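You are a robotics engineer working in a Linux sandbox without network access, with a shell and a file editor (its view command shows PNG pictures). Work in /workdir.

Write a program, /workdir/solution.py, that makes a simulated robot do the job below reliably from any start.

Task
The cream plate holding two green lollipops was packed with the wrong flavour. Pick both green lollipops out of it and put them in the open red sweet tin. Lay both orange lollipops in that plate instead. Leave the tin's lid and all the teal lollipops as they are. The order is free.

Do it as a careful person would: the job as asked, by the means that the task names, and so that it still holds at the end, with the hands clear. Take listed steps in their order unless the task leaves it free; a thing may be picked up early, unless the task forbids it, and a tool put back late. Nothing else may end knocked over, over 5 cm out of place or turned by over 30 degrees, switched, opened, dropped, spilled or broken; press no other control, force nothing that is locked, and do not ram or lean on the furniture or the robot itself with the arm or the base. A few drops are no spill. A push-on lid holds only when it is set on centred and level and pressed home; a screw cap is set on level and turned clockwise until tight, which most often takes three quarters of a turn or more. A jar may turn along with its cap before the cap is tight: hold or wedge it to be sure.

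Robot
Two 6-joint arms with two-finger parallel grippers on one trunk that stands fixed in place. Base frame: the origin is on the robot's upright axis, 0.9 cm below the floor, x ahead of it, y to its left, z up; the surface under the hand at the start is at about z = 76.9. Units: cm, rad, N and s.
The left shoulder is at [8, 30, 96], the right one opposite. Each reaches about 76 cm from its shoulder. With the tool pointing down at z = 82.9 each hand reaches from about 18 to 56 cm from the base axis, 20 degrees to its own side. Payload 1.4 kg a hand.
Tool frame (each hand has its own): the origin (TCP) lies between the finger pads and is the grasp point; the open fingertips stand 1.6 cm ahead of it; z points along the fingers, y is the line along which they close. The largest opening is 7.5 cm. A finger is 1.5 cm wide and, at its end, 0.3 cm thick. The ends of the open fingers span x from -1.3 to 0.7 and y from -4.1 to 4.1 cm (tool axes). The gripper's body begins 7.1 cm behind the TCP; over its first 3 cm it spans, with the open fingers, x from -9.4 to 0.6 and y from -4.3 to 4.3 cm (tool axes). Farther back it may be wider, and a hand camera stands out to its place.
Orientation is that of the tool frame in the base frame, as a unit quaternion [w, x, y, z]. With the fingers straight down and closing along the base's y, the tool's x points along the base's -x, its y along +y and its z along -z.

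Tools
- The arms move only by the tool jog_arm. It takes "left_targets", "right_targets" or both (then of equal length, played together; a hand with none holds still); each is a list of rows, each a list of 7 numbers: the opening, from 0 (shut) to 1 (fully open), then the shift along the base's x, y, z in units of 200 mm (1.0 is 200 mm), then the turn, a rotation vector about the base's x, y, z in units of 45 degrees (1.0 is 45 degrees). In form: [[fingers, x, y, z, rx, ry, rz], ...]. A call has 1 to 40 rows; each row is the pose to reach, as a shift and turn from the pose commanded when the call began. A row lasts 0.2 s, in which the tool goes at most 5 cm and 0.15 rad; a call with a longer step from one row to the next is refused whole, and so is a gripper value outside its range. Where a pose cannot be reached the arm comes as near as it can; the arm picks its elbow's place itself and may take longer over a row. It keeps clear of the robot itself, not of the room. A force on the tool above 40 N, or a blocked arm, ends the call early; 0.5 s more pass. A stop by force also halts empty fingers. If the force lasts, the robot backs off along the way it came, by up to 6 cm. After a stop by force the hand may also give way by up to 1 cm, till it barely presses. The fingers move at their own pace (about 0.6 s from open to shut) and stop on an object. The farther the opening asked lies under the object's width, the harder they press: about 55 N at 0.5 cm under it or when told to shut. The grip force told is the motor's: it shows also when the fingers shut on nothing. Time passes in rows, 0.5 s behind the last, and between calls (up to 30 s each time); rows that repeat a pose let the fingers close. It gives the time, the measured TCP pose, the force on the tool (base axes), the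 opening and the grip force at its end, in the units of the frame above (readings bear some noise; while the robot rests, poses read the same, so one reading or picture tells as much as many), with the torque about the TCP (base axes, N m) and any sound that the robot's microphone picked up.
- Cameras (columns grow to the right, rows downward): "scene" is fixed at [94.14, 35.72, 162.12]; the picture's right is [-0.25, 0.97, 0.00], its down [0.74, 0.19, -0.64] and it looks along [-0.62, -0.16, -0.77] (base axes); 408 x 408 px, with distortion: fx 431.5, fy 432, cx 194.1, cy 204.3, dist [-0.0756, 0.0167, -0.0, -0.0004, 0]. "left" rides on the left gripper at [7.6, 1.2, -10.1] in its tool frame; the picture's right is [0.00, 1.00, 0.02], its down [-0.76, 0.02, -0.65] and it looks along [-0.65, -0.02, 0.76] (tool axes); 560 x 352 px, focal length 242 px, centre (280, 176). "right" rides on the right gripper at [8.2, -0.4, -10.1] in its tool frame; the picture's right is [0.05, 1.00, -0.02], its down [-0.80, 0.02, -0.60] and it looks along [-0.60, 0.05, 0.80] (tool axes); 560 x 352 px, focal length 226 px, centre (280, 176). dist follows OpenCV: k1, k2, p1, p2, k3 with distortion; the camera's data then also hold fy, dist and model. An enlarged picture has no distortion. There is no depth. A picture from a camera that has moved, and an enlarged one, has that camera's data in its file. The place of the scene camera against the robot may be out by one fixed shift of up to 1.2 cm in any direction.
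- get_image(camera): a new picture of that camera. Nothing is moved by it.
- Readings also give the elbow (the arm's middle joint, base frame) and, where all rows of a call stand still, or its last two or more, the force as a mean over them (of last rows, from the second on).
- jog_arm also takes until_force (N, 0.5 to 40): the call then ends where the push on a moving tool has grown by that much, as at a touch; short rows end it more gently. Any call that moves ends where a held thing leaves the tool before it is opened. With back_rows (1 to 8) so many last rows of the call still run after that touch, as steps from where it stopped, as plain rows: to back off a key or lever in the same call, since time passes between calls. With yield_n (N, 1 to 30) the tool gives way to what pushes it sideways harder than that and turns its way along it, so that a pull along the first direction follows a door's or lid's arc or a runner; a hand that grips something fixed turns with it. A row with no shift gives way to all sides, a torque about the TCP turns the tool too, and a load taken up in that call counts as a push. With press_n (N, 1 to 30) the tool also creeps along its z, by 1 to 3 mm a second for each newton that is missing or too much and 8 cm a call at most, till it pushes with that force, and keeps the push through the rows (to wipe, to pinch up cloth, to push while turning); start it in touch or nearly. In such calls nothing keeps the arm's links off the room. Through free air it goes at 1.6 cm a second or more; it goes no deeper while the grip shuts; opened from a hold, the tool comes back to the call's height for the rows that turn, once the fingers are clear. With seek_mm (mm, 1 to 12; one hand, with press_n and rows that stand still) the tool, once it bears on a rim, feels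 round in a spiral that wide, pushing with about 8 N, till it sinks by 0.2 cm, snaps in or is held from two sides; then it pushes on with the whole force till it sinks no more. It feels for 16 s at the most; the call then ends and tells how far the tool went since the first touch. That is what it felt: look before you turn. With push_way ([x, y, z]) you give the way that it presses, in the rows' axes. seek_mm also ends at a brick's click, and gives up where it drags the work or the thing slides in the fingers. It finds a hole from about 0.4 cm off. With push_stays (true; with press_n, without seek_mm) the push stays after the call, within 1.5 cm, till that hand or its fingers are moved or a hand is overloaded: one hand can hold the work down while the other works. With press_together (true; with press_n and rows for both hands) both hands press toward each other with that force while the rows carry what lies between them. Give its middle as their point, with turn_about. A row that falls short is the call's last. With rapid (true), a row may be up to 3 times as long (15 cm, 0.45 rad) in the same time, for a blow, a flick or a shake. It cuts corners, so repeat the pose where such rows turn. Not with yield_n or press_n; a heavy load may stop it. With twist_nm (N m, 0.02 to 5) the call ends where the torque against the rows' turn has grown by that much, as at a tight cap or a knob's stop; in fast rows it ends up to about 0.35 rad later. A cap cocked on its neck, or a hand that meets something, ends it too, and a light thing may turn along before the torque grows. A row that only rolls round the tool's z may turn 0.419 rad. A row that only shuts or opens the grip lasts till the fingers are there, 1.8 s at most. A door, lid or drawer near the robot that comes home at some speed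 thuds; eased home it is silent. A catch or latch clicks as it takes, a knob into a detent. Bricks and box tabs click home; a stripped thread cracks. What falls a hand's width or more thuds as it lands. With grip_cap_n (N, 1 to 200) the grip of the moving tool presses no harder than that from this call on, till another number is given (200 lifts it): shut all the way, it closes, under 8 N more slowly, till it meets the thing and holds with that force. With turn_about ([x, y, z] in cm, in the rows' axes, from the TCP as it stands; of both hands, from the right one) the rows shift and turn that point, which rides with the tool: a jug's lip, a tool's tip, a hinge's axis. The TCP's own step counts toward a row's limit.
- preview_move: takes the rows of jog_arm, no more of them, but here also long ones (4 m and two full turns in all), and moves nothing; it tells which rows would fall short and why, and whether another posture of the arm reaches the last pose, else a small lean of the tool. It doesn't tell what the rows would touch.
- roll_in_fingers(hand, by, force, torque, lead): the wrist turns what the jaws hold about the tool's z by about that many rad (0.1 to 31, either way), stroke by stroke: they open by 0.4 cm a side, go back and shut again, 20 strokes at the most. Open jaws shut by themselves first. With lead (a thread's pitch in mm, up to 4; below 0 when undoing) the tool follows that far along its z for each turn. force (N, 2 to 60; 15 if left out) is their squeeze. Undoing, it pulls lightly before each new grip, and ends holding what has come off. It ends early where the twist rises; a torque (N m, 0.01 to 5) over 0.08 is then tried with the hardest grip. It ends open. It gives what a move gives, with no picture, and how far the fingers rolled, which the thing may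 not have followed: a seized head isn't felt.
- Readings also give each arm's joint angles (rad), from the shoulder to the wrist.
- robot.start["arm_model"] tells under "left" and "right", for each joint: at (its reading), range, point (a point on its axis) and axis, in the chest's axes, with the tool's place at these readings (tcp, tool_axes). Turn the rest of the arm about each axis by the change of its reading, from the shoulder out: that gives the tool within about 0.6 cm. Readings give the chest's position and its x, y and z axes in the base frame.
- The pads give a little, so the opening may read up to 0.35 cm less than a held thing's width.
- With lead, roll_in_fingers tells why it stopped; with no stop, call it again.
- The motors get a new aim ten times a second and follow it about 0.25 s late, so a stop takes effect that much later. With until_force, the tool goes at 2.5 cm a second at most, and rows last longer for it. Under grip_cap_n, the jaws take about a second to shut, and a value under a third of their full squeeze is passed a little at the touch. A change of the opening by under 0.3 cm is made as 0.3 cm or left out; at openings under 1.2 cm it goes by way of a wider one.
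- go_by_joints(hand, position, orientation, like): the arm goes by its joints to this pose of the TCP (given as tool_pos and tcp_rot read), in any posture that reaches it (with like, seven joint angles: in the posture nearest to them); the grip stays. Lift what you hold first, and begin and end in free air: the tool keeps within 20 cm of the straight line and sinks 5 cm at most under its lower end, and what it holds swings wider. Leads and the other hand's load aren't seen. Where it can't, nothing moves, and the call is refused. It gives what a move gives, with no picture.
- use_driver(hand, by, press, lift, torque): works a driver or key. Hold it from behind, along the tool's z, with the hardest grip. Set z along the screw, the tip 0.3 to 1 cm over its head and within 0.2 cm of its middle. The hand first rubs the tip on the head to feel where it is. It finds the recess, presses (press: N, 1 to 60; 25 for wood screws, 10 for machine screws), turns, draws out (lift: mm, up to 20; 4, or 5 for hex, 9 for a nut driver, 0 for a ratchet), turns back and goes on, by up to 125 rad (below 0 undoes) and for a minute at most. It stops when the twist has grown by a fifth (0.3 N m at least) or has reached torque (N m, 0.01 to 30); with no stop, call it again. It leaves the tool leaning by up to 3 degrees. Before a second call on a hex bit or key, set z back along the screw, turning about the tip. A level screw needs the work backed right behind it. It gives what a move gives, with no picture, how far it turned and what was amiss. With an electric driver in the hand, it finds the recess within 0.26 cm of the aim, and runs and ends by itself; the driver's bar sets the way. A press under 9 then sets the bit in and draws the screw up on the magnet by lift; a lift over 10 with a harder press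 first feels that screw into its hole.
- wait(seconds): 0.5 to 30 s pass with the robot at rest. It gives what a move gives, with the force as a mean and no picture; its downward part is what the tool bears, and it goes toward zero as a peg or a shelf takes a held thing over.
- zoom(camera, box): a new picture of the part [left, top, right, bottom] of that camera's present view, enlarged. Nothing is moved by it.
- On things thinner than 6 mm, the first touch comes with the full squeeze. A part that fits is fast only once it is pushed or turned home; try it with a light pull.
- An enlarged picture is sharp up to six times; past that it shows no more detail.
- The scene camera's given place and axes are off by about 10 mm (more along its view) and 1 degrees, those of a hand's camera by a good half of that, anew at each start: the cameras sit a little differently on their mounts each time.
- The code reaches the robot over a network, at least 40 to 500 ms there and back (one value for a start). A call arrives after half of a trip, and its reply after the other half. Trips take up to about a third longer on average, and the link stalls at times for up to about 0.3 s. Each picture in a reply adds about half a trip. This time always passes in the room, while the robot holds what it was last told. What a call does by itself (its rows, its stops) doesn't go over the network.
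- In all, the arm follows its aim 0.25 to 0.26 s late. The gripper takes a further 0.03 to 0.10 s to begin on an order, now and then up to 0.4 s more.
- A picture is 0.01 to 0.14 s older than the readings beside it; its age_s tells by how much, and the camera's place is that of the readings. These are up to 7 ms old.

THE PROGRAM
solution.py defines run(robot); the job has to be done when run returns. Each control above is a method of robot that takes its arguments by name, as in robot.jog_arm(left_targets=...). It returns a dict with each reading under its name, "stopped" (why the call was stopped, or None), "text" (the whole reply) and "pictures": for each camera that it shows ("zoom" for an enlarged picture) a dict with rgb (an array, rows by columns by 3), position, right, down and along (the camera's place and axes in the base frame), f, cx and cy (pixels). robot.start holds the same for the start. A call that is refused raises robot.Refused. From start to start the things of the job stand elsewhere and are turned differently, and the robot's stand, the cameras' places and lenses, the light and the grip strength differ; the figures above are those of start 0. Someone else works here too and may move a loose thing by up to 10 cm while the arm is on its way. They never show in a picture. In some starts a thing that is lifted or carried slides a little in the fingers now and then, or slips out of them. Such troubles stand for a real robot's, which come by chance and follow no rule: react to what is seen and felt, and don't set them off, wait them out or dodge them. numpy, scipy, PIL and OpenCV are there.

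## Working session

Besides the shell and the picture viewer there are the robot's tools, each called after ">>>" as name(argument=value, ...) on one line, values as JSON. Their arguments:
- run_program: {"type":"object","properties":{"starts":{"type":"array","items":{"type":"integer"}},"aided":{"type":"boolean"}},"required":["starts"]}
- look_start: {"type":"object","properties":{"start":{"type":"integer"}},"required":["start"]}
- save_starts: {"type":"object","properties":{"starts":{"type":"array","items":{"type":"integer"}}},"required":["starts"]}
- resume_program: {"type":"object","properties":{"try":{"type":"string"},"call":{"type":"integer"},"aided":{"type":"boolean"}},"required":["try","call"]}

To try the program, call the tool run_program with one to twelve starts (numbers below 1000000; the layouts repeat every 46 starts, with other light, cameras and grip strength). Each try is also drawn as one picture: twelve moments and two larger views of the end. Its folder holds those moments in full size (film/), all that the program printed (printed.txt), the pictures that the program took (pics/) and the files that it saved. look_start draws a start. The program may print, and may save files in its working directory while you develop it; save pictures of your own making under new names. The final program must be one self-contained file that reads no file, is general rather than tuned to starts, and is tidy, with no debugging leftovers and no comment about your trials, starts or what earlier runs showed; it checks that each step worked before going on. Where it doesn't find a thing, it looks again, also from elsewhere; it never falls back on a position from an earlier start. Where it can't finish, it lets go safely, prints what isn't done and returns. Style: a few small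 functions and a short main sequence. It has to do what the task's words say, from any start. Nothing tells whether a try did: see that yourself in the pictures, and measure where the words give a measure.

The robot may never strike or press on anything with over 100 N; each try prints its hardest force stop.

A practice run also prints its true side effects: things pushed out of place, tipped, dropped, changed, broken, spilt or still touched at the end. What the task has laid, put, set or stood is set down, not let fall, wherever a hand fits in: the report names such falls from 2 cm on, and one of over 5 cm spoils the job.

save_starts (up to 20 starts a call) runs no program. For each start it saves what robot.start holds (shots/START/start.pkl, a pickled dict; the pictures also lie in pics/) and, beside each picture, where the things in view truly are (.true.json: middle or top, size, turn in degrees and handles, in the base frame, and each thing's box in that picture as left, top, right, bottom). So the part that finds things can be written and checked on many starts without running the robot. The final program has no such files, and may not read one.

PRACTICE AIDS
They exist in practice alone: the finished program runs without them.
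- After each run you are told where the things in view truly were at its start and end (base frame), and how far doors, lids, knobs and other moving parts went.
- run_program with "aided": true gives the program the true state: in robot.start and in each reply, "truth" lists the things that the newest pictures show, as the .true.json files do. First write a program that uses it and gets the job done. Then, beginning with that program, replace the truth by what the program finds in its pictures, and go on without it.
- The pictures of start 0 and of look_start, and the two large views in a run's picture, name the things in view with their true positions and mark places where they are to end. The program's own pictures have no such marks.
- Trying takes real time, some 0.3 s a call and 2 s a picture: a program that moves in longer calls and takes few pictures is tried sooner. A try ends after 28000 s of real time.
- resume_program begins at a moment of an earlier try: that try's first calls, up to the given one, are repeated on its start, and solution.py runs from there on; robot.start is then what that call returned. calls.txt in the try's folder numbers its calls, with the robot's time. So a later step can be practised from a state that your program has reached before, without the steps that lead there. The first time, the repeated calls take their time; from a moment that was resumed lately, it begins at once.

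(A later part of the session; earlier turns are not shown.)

>>> run_program(starts=[304,305,306,307,308,309,310,311,312,313,314,315])

```text
start 304: the program ran to its end; ended at 335 s after 222 calls; force stops 0; side effects: none; picture: runs/046_start304/film.png
truly, at the start (base frame, cm): lollipop middle [56.2, 6.9, 77.1], turned 86.0 degrees; tin top [49.3, 24.6, 76.4], turned -84.0 degrees; lollipop middle [62.0, 7.1, 77.1], turned 97.0 degrees; lollipop middle [47.5, -19.1, 76.4], turned -100.0 degrees; plate middle [59.1, 5.7, 77.7], turned 5.0 degrees; lollipop middle [59.8, -20.7, 76.4], turned -91.0 degrees; sweet tin middle [49.3, 24.6, 80.0], turned -84.0 degrees; lollipop middle [49.3, 25.9, 80.0], turned 146.0 degrees; lollipop middle [49.7, 23.2, 79.2], turned -129.0 degrees; lollipop middle [49.0, 25.3, 78.4], turned 166.0 degrees; lollipop gift pack middle [53.0, -69.4, 82.0], turned 1.0 degrees; lollipop gift pack middle [53.1, -69.8, 86.0], turned -169.0 degrees; lollipop gift pack middle [53.0, -69.4, 78.0], turned -169.0 degrees
truly, at the end (base frame, cm): lollipop middle [48.4, 24.6, 80.8], turned 179.0 degrees; tin top [49.3, 24.6, 76.4], turned -84.0 degrees; lollipop middle [48.5, 24.7, 81.6], turned 179.0 degrees; lollipop middle [60.6, 3.8, 77.4], turned -150.0 degrees; plate middle [59.3, 5.9, 77.7], turned 3.0 degrees; lollipop middle [56.2, 5.1, 77.1], turned -85.0 degrees; sweet tin middle [49.3, 24.6, 80.0], turned -84.0 degrees; lollipop middle [49.4, 26.0, 80.0], turned 146.0 degrees; lollipop middle [49.9, 23.2, 79.2], turned -129.0 degrees; lollipop middle [49.1, 25.2, 78.4], turned 166.0 degrees; lollipop middle [49.3, 23.7, 77.6], turned -150.0 degrees; lollipop middle [49.0, 24.6, 76.8], turned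 -174.0 degrees
Done.

start 305: the program ran to its end; ended at 275 s after 228 calls; force stops 0; side effects: none; picture: runs/046_start305/film.png
truly, at the start (base frame, cm): lollipop middle [42.3, 14.3, 77.3], turned 71.0 degrees; tin top [45.3, 39.3, 76.7], turned -93.0 degrees; lollipop middle [46.7, 11.8, 77.2], turned 70.0 degrees; lollipop middle [37.5, -10.8, 76.7], turned 16.0 degrees; plate middle [44.6, 12.4, 78.0], turned -20.0 degrees; lollipop middle [50.8, -9.5, 76.7], turned -23.0 degrees; lollipop middle [45.5, 40.6, 80.3], turned 137.0 degrees; sweet tin middle [45.3, 39.3, 80.3], turned -93.0 degrees; lollipop middle [45.5, 37.8, 79.5], turned -138.0 degrees; lollipop middle [45.1, 40.0, 78.7], turned 157.0 degrees; lollipop middle [45.1, 38.4, 77.9], turned -158.0 degrees; lollipop gift pack middle [35.2, -67.6, 78.3], turned 177.0 degrees; lollipop gift pack middle [62.3, -66.3, 90.3], turned 2.0 degrees; lollipop gift pack middle [62.3, -66.6, 86.3], turned -173.0 degrees; lollipop gift pack middle [61.5, -66.7, 82.3], turned 167.0 degrees; lollipop gift pack middle [60.9, -67.7, 78.3], turned 177.0 degrees
truly, at the end (base frame, cm): lollipop middle [45.1, 39.3, 81.9], turned 169.0 degrees; tin top [45.3, 39.3, 76.7], turned -93.0 degrees; lollipop middle [45.2, 39.2, 81.1], turned 169.0 degrees; lollipop middle [46.1, 14.0, 77.3], turned 117.0 degrees; plate middle [43.9, 12.5, 78.0], turned -19.0 degrees; lollipop middle [42.2, 9.9, 77.3], turned -63.0 degrees; sweet tin middle [45.3, 39.3, 80.3], turned -93.0 degrees; lollipop middle [45.5, 40.6, 80.3], turned 137.0 degrees; lollipop middle [45.5, 37.8, 79.5], turned -138.0 degrees; lollipop middle [45.1, 38.4, 77.9], turned -158.0 degrees; lollipop gift pack middle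 [35.2, -68.4, 90.3], turned -8.0 degrees; lollipop gift pack middle [35.2, -68.1, 86.3], turned 177.0 degrees; lollipop gift pack middle [35.2, -67.6, 82.3], turned -13.0 degrees; lollipop gift pack middle [35.2, -67.6, 78.3], turned 177.0 degrees
Done.

start 306: the program ran to its end; ended at 1593 s after 1047 calls; force stops 0; side effects: plate on the floor; plate was pushed out of place; plate was dropped, not set down; picture: runs/046_start306/film.png
truly, at the start (base frame, cm): lollipop middle [63.1, 1.4, 76.9], turned -27.0 degrees; lollipop middle [61.1, -3.4, 76.9], turned -22.0 degrees; lollipop middle [51.9, -19.8, 76.2], turned 59.0 degrees; plate middle [60.7, -0.4, 77.5], turned -112.0 degrees; lollipop middle [69.1, -23.6, 76.2], turned -16.0 degrees; sweet tin middle [60.3, 23.9, 79.8], turned -93.0 degrees
truly, at the end (base frame, cm): lollipop middle [59.6, 24.9, 81.4], turned 169.0 degrees; lollipop middle [59.3, 24.9, 80.6], turned 169.0 degrees; lollipop middle [65.6, -18.5, 76.2], turned -156.0 degrees; plate middle [25.3, 22.8, 2.2], turned 100.0 degrees; lollipop middle [61.6, -14.3, 76.2], turned -100.0 degrees; lollipop gift pack middle [36.4, -69.4, 89.8], turned -50.0 degrees; lollipop gift pack middle [37.1, -69.2, 85.8], turned 135.0 degrees; lollipop gift pack middle [37.6, -68.9, 81.8], turned -55.0 degrees; lollipop gift pack middle [37.8, -68.9, 77.8], turned 135.0 degrees; sweet tin middle [59.8, 24.9, 79.8], turned -97.0 degrees
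Done.

start 307: the program ran to its end; ended at 468 s after 334 calls; force stops 0; side effects: none; picture: runs/046_start307/film.png
truly, at the start (base frame, cm): lollipop middle [48.6, 1.4, 76.6], turned -12.0 degrees; tin top [43.4, 20.5, 76.0], turned -91.0 degrees; lollipop middle [47.6, -3.8, 76.6], turned -11.0 degrees; lollipop middle [37.9, -23.2, 76.0], turned 97.0 degrees; plate middle [46.6, -0.9, 77.3], turned -101.0 degrees; lollipop middle [51.0, -22.4, 76.0], turned -113.0 degrees; lollipop middle [43.6, 21.9, 79.6], turned 139.0 degrees; sweet tin middle [43.4, 20.5, 79.6], turned -91.0 degrees; lollipop middle [43.7, 19.1, 78.8], turned -136.0 degrees; lollipop middle [43.2, 21.2, 78.0], turned 159.0 degrees; lollipop middle [43.3, 19.7, 77.2], turned -156.0 degrees; lollipop middle [43.1, 20.5, 76.4], turned 179.0 degrees; lid middle [66.9, 34.3, 77.7], turned -43.0 degrees
truly, at the end (base frame, cm): lollipop middle [44.0, 21.8, 80.8], turned -174.0 degrees; tin top [43.4, 20.5, 76.0], turned -91.0 degrees; lollipop middle [42.8, 19.1, 80.3], turned 161.0 degrees; lollipop middle [47.7, 0.3, 76.6], turned 139.0 degrees; plate middle [47.1, -2.7, 77.3], turned -108.0 degrees; lollipop middle [44.0, -2.6, 76.5], turned 102.0 degrees; lollipop gift pack middle [35.8, -59.2, 89.6], turned 1.0 degrees; lollipop gift pack middle [35.8, -58.9, 85.6], turned -174.0 degrees; lollipop gift pack middle [35.7, -58.5, 81.6], turned -4.0 degrees; sweet tin middle [43.4, 20.5, 79.6], turned -91.0 degrees; lollipop gift pack middle [35.7, -58.4, 77.6], turned -174.0 degrees; lollipop middle [43.7, 21.7, 79.5], turned 140.0 degrees; lollipop middle [43.7, 19.1, 78.7], turned -135.0 degrees; lollipop middle [43.2, 21.2, 77.9], turned 160.0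 degrees; lollipop middle [43.3, 19.7, 77.1], turned -155.0 degrees; lollipop middle [43.1, 20.5, 76.3], turned 179.0 degrees
Done.

start 308: the program ran to its end; ended at 392 s after 340 calls; force stops 0; side effects: none; picture: runs/046_start308/film.png
truly, at the start (base frame, cm): lollipop middle [55.9, -2.7, 77.5], turned 98.0 degrees; tin top [50.1, 17.6, 76.8], turned -86.0 degrees; lollipop middle [61.2, -2.9, 77.3], turned 94.0 degrees; lollipop middle [52.5, -32.3, 76.8], turned 23.0 degrees; plate middle [58.7, -3.7, 78.1], turned 9.0 degrees; lollipop middle [64.9, -27.4, 76.8], turned -105.0 degrees; lollipop middle [50.2, 18.9, 80.4], turned 144.0 degrees; sweet tin middle [50.1, 17.6, 80.4], turned -86.0 degrees; lollipop middle [50.5, 16.1, 79.6], turned -131.0 degrees; lollipop middle [49.8, 18.3, 78.8], turned 164.0 degrees; lollipop middle [50.0, 16.7, 78.0], turned -151.0 degrees
truly, at the end (base frame, cm): lollipop middle [50.4, 17.5, 81.2], turned 162.0 degrees; tin top [50.1, 17.6, 76.8], turned -86.0 degrees; lollipop middle [50.4, 17.9, 82.0], turned 162.0 degrees; lollipop middle [57.6, -7.8, 77.5], turned 147.0 degrees; plate middle [60.2, -5.1, 78.1], turned 13.0 degrees; lollipop middle [63.4, -4.3, 77.5], turned -72.0 degrees; lollipop gift pack middle [45.8, -63.1, 90.4], turned 8.0 degrees; lollipop gift pack middle [45.7, -62.8, 86.4], turned -167.0 degrees; sweet tin middle [50.1, 17.6, 80.4], turned -86.0 degrees; lollipop gift pack middle [45.6, -62.4, 82.4], turned 3.0 degrees; lollipop middle [50.4, 18.8, 80.4], turned 145.0 degrees; lollipop middle [50.6, 16.1, 79.6], turned -130.0 degrees; lollipop middle [50.0, 18.3, 78.8], turned 164.0 degrees; lollipop middle [50.1, 16.7, 78.0], turned -151.0 degrees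; lollipop middle [49.8, 17.6, 77.2], turned -176.0 degrees; lollipop gift pack middle [45.6, -62.3, 78.4], turned -167.0 degrees
Done.

start 309: the program ran to its end; ended at 370 s after 259 calls; force stops 0; side effects: none; picture: runs/046_start309/film.png
truly, at the start (base frame, cm): lollipop middle [58.8, -15.6, 76.7], turned 87.0 degrees; tin top [49.4, 7.0, 76.1], turned -94.0 degrees; lollipop middle [64.0, -15.9, 76.7], turned 87.0 degrees; lollipop middle [43.7, -41.7, 76.1], turned -176.0 degrees; plate middle [61.3, -17.3, 77.4], turned -3.0 degrees; lollipop middle [56.3, -41.1, 76.1], turned -105.0 degrees; sweet tin middle [49.4, 7.0, 79.7], turned -94.0 degrees; lollipop middle [49.6, 8.3, 79.7], turned 136.0 degrees; lollipop middle [49.5, 5.5, 78.9], turned -139.0 degrees; lollipop middle [49.2, 7.7, 78.1], turned 156.0 degrees; lollipop middle [49.2, 6.1, 77.3], turned -159.0 degrees
truly, at the end (base frame, cm): lollipop middle [49.3, 7.2, 81.3], turned -178.0 degrees; tin top [49.4, 7.0, 76.1], turned -94.0 degrees; lollipop middle [49.7, 7.4, 80.5], turned 167.0 degrees; lollipop middle [64.8, -19.1, 76.8], turned -100.0 degrees; plate middle [61.8, -17.4, 77.4], turned -7.0 degrees; lollipop middle [59.3, -19.1, 76.7], turned -69.0 degrees; lollipop gift pack middle [34.5, -76.6, 89.7], turned 4.0 degrees; sweet tin middle [49.4, 7.0, 79.7], turned -94.0 degrees; lollipop gift pack middle [34.5, -76.3, 85.7], turned -171.0 degrees
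Done.

start 310: the program ran to its end; ended at 455 s after 320 calls; force stops 0; side effects: none; picture: runs/046_start310/film.png
truly, at the start (base frame, cm): lollipop middle [54.0, 23.6, 77.5], turned 11.0 degrees; tin top [40.2, 38.6, 76.9], turned -85.0 degrees; lollipop middle [55.1, 18.5, 77.5], turned 12.0 degrees; lollipop middle [37.1, -11.2, 76.9], turned 99.0 degrees; plate middle [53.1, 20.8, 78.2], turned -79.0 degrees; lollipop middle [49.7, -16.6, 76.9], turned 94.0 degrees; lollipop gift pack middle [41.4, -51.3, 82.5], turned -3.0 degrees; lollipop gift pack middle [41.5, -52.0, 90.5], turned 2.0 degrees; lollipop gift pack middle [41.5, -51.7, 86.5], turned -173.0 degrees; lollipop gift pack middle [41.4, -51.2, 78.5], turned -173.0 degrees; lollipop middle [40.2, 39.9, 80.5], turned 145.0 degrees; sweet tin middle [40.2, 38.6, 80.5], turned -85.0 degrees; lollipop middle [40.6, 37.2, 79.7], turned -130.0 degrees; lollipop middle [39.9, 39.3, 78.9], turned 165.0 degrees; lollipop gift pack middle [70.1, -51.7, 90.4], turned 10.0 degrees; lollipop gift pack middle [69.4, -52.2, 82.5], turned 175.0 degrees
truly, at the end (base frame, cm): lollipop middle [39.9, 38.5, 82.0], turned -170.0 degrees; lollipop middle [40.2, 38.6, 81.2], turned -170.0 degrees; lollipop middle [49.9, 23.0, 77.6], turned -120.0 degrees; plate middle [53.1, 21.5, 78.2], turned -75.0 degrees; lollipop middle [54.9, 21.1, 77.4], turned 75.0 degrees; lollipop gift pack middle [41.5, -52.0, 90.5], turned 2.0 degrees; lollipop middle [40.3, 40.0, 80.4], turned 145.0 degrees; sweet tin middle [40.2, 38.6, 80.5], turned -85.0 degrees; lollipop gift pack middle [41.5, -51.7, 86.5], turned -173.0 degrees; lollipop middle [40.6, 37.2, 79.6], turned -130.0 degrees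; lollipop middle [39.9, 39.3, 78.8], turned 165.0 degrees; lollipop gift pack middle [41.4, -51.3, 82.5], turned -3.0 degrees; lollipop gift pack middle [41.4, -51.2, 78.5], turned -173.0 degrees
Done.

start 311: the program ran to its end; ended at 311 s after 260 calls; force stops 0; side effects: none; picture: runs/046_start311/film.png
truly, at the start (base frame, cm): lollipop middle [48.4, -16.4, 77.3], turned 179.0 degrees; tin top [52.6, 10.1, 76.7], turned -96.0 degrees; lollipop middle [47.8, -11.3, 77.3], turned -174.0 degrees; lollipop middle [38.2, -38.4, 76.7], turned -95.0 degrees; plate middle [49.6, -13.6, 78.0], turned 96.0 degrees; lollipop middle [60.8, -36.2, 76.7], turned 60.0 degrees; sweet tin middle [52.6, 10.1, 80.3], turned -96.0 degrees; lollipop middle [52.9, 11.4, 80.3], turned 134.0 degrees; lollipop middle [52.7, 8.6, 79.5], turned -141.0 degrees
truly, at the end (base frame, cm): lollipop middle [52.3, 10.3, 81.0], turned 160.0 degrees; tin top [52.6, 10.1, 76.7], turned -96.0 degrees; lollipop middle [52.0, 10.0, 81.8], turned 169.0 degrees; lollipop middle [46.9, -12.5, 77.3], turned -135.0 degrees; plate middle [49.5, -13.6, 78.0], turned 96.0 degrees; lollipop middle [51.4, -14.3, 77.1], turned 47.0 degrees; lollipop gift pack middle [37.6, -73.6, 90.3], turned 2.0 degrees; lollipop gift pack middle [37.6, -73.3, 86.3], turned -173.0 degrees; lollipop gift pack middle [37.5, -72.9, 82.3], turned -3.0 degrees; sweet tin middle [52.6, 10.1, 80.3], turned -96.0 degrees; lollipop middle [53.0, 11.4, 80.2], turned 133.0 degrees; lollipop gift pack middle [37.5, -72.8, 78.3], turned -173.0 degrees
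Done.

start 312: the program ran to its end; ended at 392 s after 314 calls; force stops 0; side effects: none; picture: runs/046_start312/film.png
truly, at the start (base frame, cm): lollipop middle [50.2, 12.2, 76.4], turned 4.0 degrees; tin top [46.0, 31.2, 75.8], turned -90.0 degrees; lollipop middle [50.7, 7.0, 76.4], turned 5.0 degrees; lollipop middle [41.2, -14.8, 75.8], turned 89.0 degrees; plate middle [49.0, 9.5, 77.1], turned -85.0 degrees; lollipop middle [62.6, -9.8, 75.8], turned 161.0 degrees; lollipop gift pack middle [35.2, -61.9, 81.4], turned -17.0 degrees; lollipop gift pack middle [34.6, -62.7, 89.4], turned -12.0 degrees; lollipop gift pack middle [35.0, -62.4, 85.4], turned 173.0 degrees; lollipop middle [46.1, 32.5, 79.4], turned 140.0 degrees; sweet tin middle [46.0, 31.2, 79.4], turned -90.0 degrees; lollipop middle [46.3, 29.7, 78.6], turned -135.0 degrees; lollipop gift pack middle [35.4, -61.9, 77.4], turned 173.0 degrees; lollipop middle [45.8, 31.9, 77.8], turned 160.0 degrees; lollipop middle [45.8, 30.3, 77.0], turned -155.0 degrees; lollipop middle [45.7, 31.2, 76.2], turned -180.0 degrees
truly, at the end (base frame, cm): lollipop middle [45.8, 31.1, 81.0], turned -172.0 degrees; tin top [46.0, 31.2, 75.8], turned -90.0 degrees; lollipop middle [45.5, 31.3, 80.2], turned -172.0 degrees; lollipop middle [46.6, 6.0, 76.5], turned 151.0 degrees; plate middle [49.1, 8.9, 77.1], turned -88.0 degrees; lollipop middle [48.3, 11.0, 76.3], turned -170.0 degrees; lollipop gift pack middle [34.6, -62.7, 89.4], turned -12.0 degrees; sweet tin middle [46.0, 31.2, 79.4], turned -90.0 degrees; lollipop middle [46.2, 32.5, 79.4], turned 140.0 degrees; lollipop gift pack middle [35.0, -62.4, 85.4], turned 173.0 degrees; lollipop middle [46.3, 29.7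, 78.6], turned -135.0 degrees; lollipop middle [45.8, 31.9, 77.8], turned 160.0 degrees; lollipop middle [45.9, 30.3, 77.0], turned -155.0 degrees; lollipop gift pack middle [35.2, -61.9, 81.4], turned -17.0 degrees; lollipop middle [45.7, 31.2, 76.2], turned -180.0 degrees; lollipop gift pack middle [35.4, -61.9, 77.4], turned 173.0 degrees
Done.

start 313: the program ran to its end; ended at 458 s after 387 calls; force stops 0; side effects: none; picture: runs/046_start313/film.png
truly, at the start (base frame, cm): lollipop middle [62.8, 0.0, 78.0], turned 8.0 degrees; tin top [64.1, 20.3, 77.3], turned -93.0 degrees; lollipop middle [64.5, -4.5, 77.9], turned 15.0 degrees; lollipop middle [55.5, -37.2, 77.3], turned -90.0 degrees; plate middle [62.4, -2.3, 78.6], turned -75.0 degrees; lollipop middle [66.2, -21.2, 77.3], turned -128.0 degrees; sweet tin middle [64.1, 20.3, 80.9], turned -93.0 degrees; lollipop middle [64.3, 21.6, 80.9], turned 137.0 degrees; lollipop middle [64.3, 18.9, 80.1], turned -138.0 degrees; lollipop middle [63.9, 19.5, 78.5], turned -158.0 degrees; lollipop gift pack middle [67.0, -63.9, 90.9], turned -13.0 degrees; lollipop gift pack middle [66.2, -64.1, 82.9], turned 152.0 degrees; lollipop gift pack middle [67.3, -63.1, 94.9], turned 160.0 degrees; lollipop gift pack middle [67.0, -64.2, 86.9], turned 172.0 degrees; lollipop gift pack middle [65.3, -64.9, 78.9], turned 162.0 degrees
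truly, at the end (base frame, cm): lollipop middle [63.3, 20.5, 81.7], turned 147.0 degrees; lollipop middle [64.9, 20.1, 82.6], turned 179.0 degrees; lollipop middle [56.9, -5.3, 78.0], turned -57.0 degrees; plate middle [59.6, -2.7, 78.6], turned -84.0 degrees; lollipop middle [61.8, -4.1, 78.0], turned -118.0 degrees; lollipop gift pack middle [35.3, -75.7, 90.9], turned -48.0 degrees; lollipop gift pack middle [35.6, -75.5, 86.9], turned 137.0 degrees
Done.

start 314: the program ran to its end; ended at 428 s after 355 calls; force stops 0; side effects: none; picture: runs/046_start314/film.png
truly, at the start (base frame, cm): lollipop middle [54.5, 12.7, 77.2], turned -14.0 degrees; lollipop middle [53.3, 7.6, 77.2], turned -13.0 degrees; lollipop middle [54.1, -16.3, 76.6], turned 43.0 degrees; plate middle [52.4, 10.5, 77.9], turned -103.0 degrees; lollipop middle [66.0, -14.7, 76.6], turned 99.0 degrees; lollipop gift pack middle [42.1, -67.0, 82.2], turned -66.0 degrees; lollipop gift pack middle [42.1, -67.0, 78.2], turned 124.0 degrees; sweet tin middle [51.3, 33.7, 80.2], turned -91.0 degrees; lollipop middle [51.5, 35.0, 80.2], turned 139.0 degrees; lollipop middle [51.6, 32.3, 79.4], turned -136.0 degrees
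truly, at the end (base frame, cm): lollipop middle [51.2, 34.0, 81.7], turned 172.0 degrees; tin top [51.3, 33.7, 76.6], turned -91.0 degrees; lollipop middle [50.6, 33.6, 80.9], turned 173.0 degrees; lollipop middle [50.3, 8.1, 77.1], turned 134.0 degrees; plate middle [52.7, 10.0, 77.9], turned -105.0 degrees; lollipop middle [50.7, 12.0, 77.2], turned -165.0 degrees; lollipop middle [50.8, 35.0, 80.1], turned 138.0 degrees; sweet tin middle [51.3, 33.7, 80.2], turned -91.0 degrees; lollipop middle [51.5, 32.3, 79.3], turned -136.0 degrees; lollipop middle [51.1, 34.4, 78.5], turned 159.0 degrees; lollipop gift pack middle [41.5, -67.5, 90.2], turned -61.0 degrees; lollipop middle [51.1, 32.9, 77.7], turned -156.0 degrees; lollipop middle [51.0, 33.7, 76.9], turned 179.0 degrees; lollipop gift pack middle [41.7, -67.3, 86.2], turned 124.0 degrees; lollipop gift pack middle [42.1, -67.0, 82.2], turned -66.0 degrees; lollipop gift pack middle [42.1, -67.0, 78.2], turned 124.0 degrees
Done.

start 315: the program ran to its end; ended at 415 s after 336 calls; force stops 0; side effects: none; picture: runs/046_start315/film.png
truly, at the start (base frame, cm): lollipop middle [50.4, 26.1, 77.2], turned 5.0 degrees; tin top [45.1, 46.4, 76.7], turned -93.0 degrees; lollipop middle [50.3, 20.4, 77.4], turned -6.0 degrees; lollipop middle [38.9, -2.2, 76.7], turned -86.0 degrees; plate middle [49.7, 23.3, 78.0], turned -91.0 degrees; lollipop middle [46.4, -12.9, 76.7], turned -88.0 degrees; lollipop middle [45.3, 47.7, 80.3], turned 137.0 degrees; sweet tin middle [45.1, 46.4, 80.3], turned -93.0 degrees; lollipop middle [45.3, 44.9, 79.5], turned -138.0 degrees; lollipop middle [44.9, 47.1, 78.7], turned 157.0 degrees; lollipop middle [44.9, 45.5, 77.9], turned -158.0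 degrees; lollipop gift pack middle [34.2, -62.4, 82.3], turned -13.0 degrees; lollipop middle [44.8, 46.4, 77.1], turned 177.0 degrees; lollipop gift pack middle [34.2, -62.3, 78.3], turned 177.0 degrees; lollipop gift pack middle [61.3, -61.2, 90.3], turned 2.0 degrees; lollipop gift pack middle [61.3, -60.3, 94.3], turned 175.0 degrees
truly, at the end (base frame, cm): lollipop middle [44.6, 46.3, 81.9], turned 178.0 degrees; lollipop middle [44.8, 46.3, 81.1], turned 177.0 degrees; lollipop middle [51.2, 20.7, 77.3], turned 5.0 degrees; plate middle [51.4, 22.8, 78.0], turned -90.0 degrees; lollipop middle [53.5, 24.4, 77.3], turned -38.0 degrees; lollipop gift pack middle [34.1, -63.1, 90.3], turned -8.0 degrees; sweet tin middle [45.1, 46.4, 80.3], turned -93.0 degrees; lollipop middle [45.3, 47.7, 80.3], turned 137.0 degrees; lollipop gift pack middle [34.1, -62.8, 86.3], turned 177.0 degrees; lollipop middle [45.3, 44.9, 79.5], turned -138.0 degrees; lollipop middle [44.9, 47.1, 78.7], turned 157.0 degrees; lollipop gift pack middle [34.2, -62.4, 82.3], turned -13.0 degrees; lollipop gift pack middle [34.2, -62.3, 78.3], turned 177.0 degrees; lollipop gift pack middle [61.4, -59.8, 98.3], turned 7.0 degrees
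Done.
```

```bash
cd /workdir && python3 dev/scenes.py runs/046_start306 54 4 46 0 1600
```

```text
37
```

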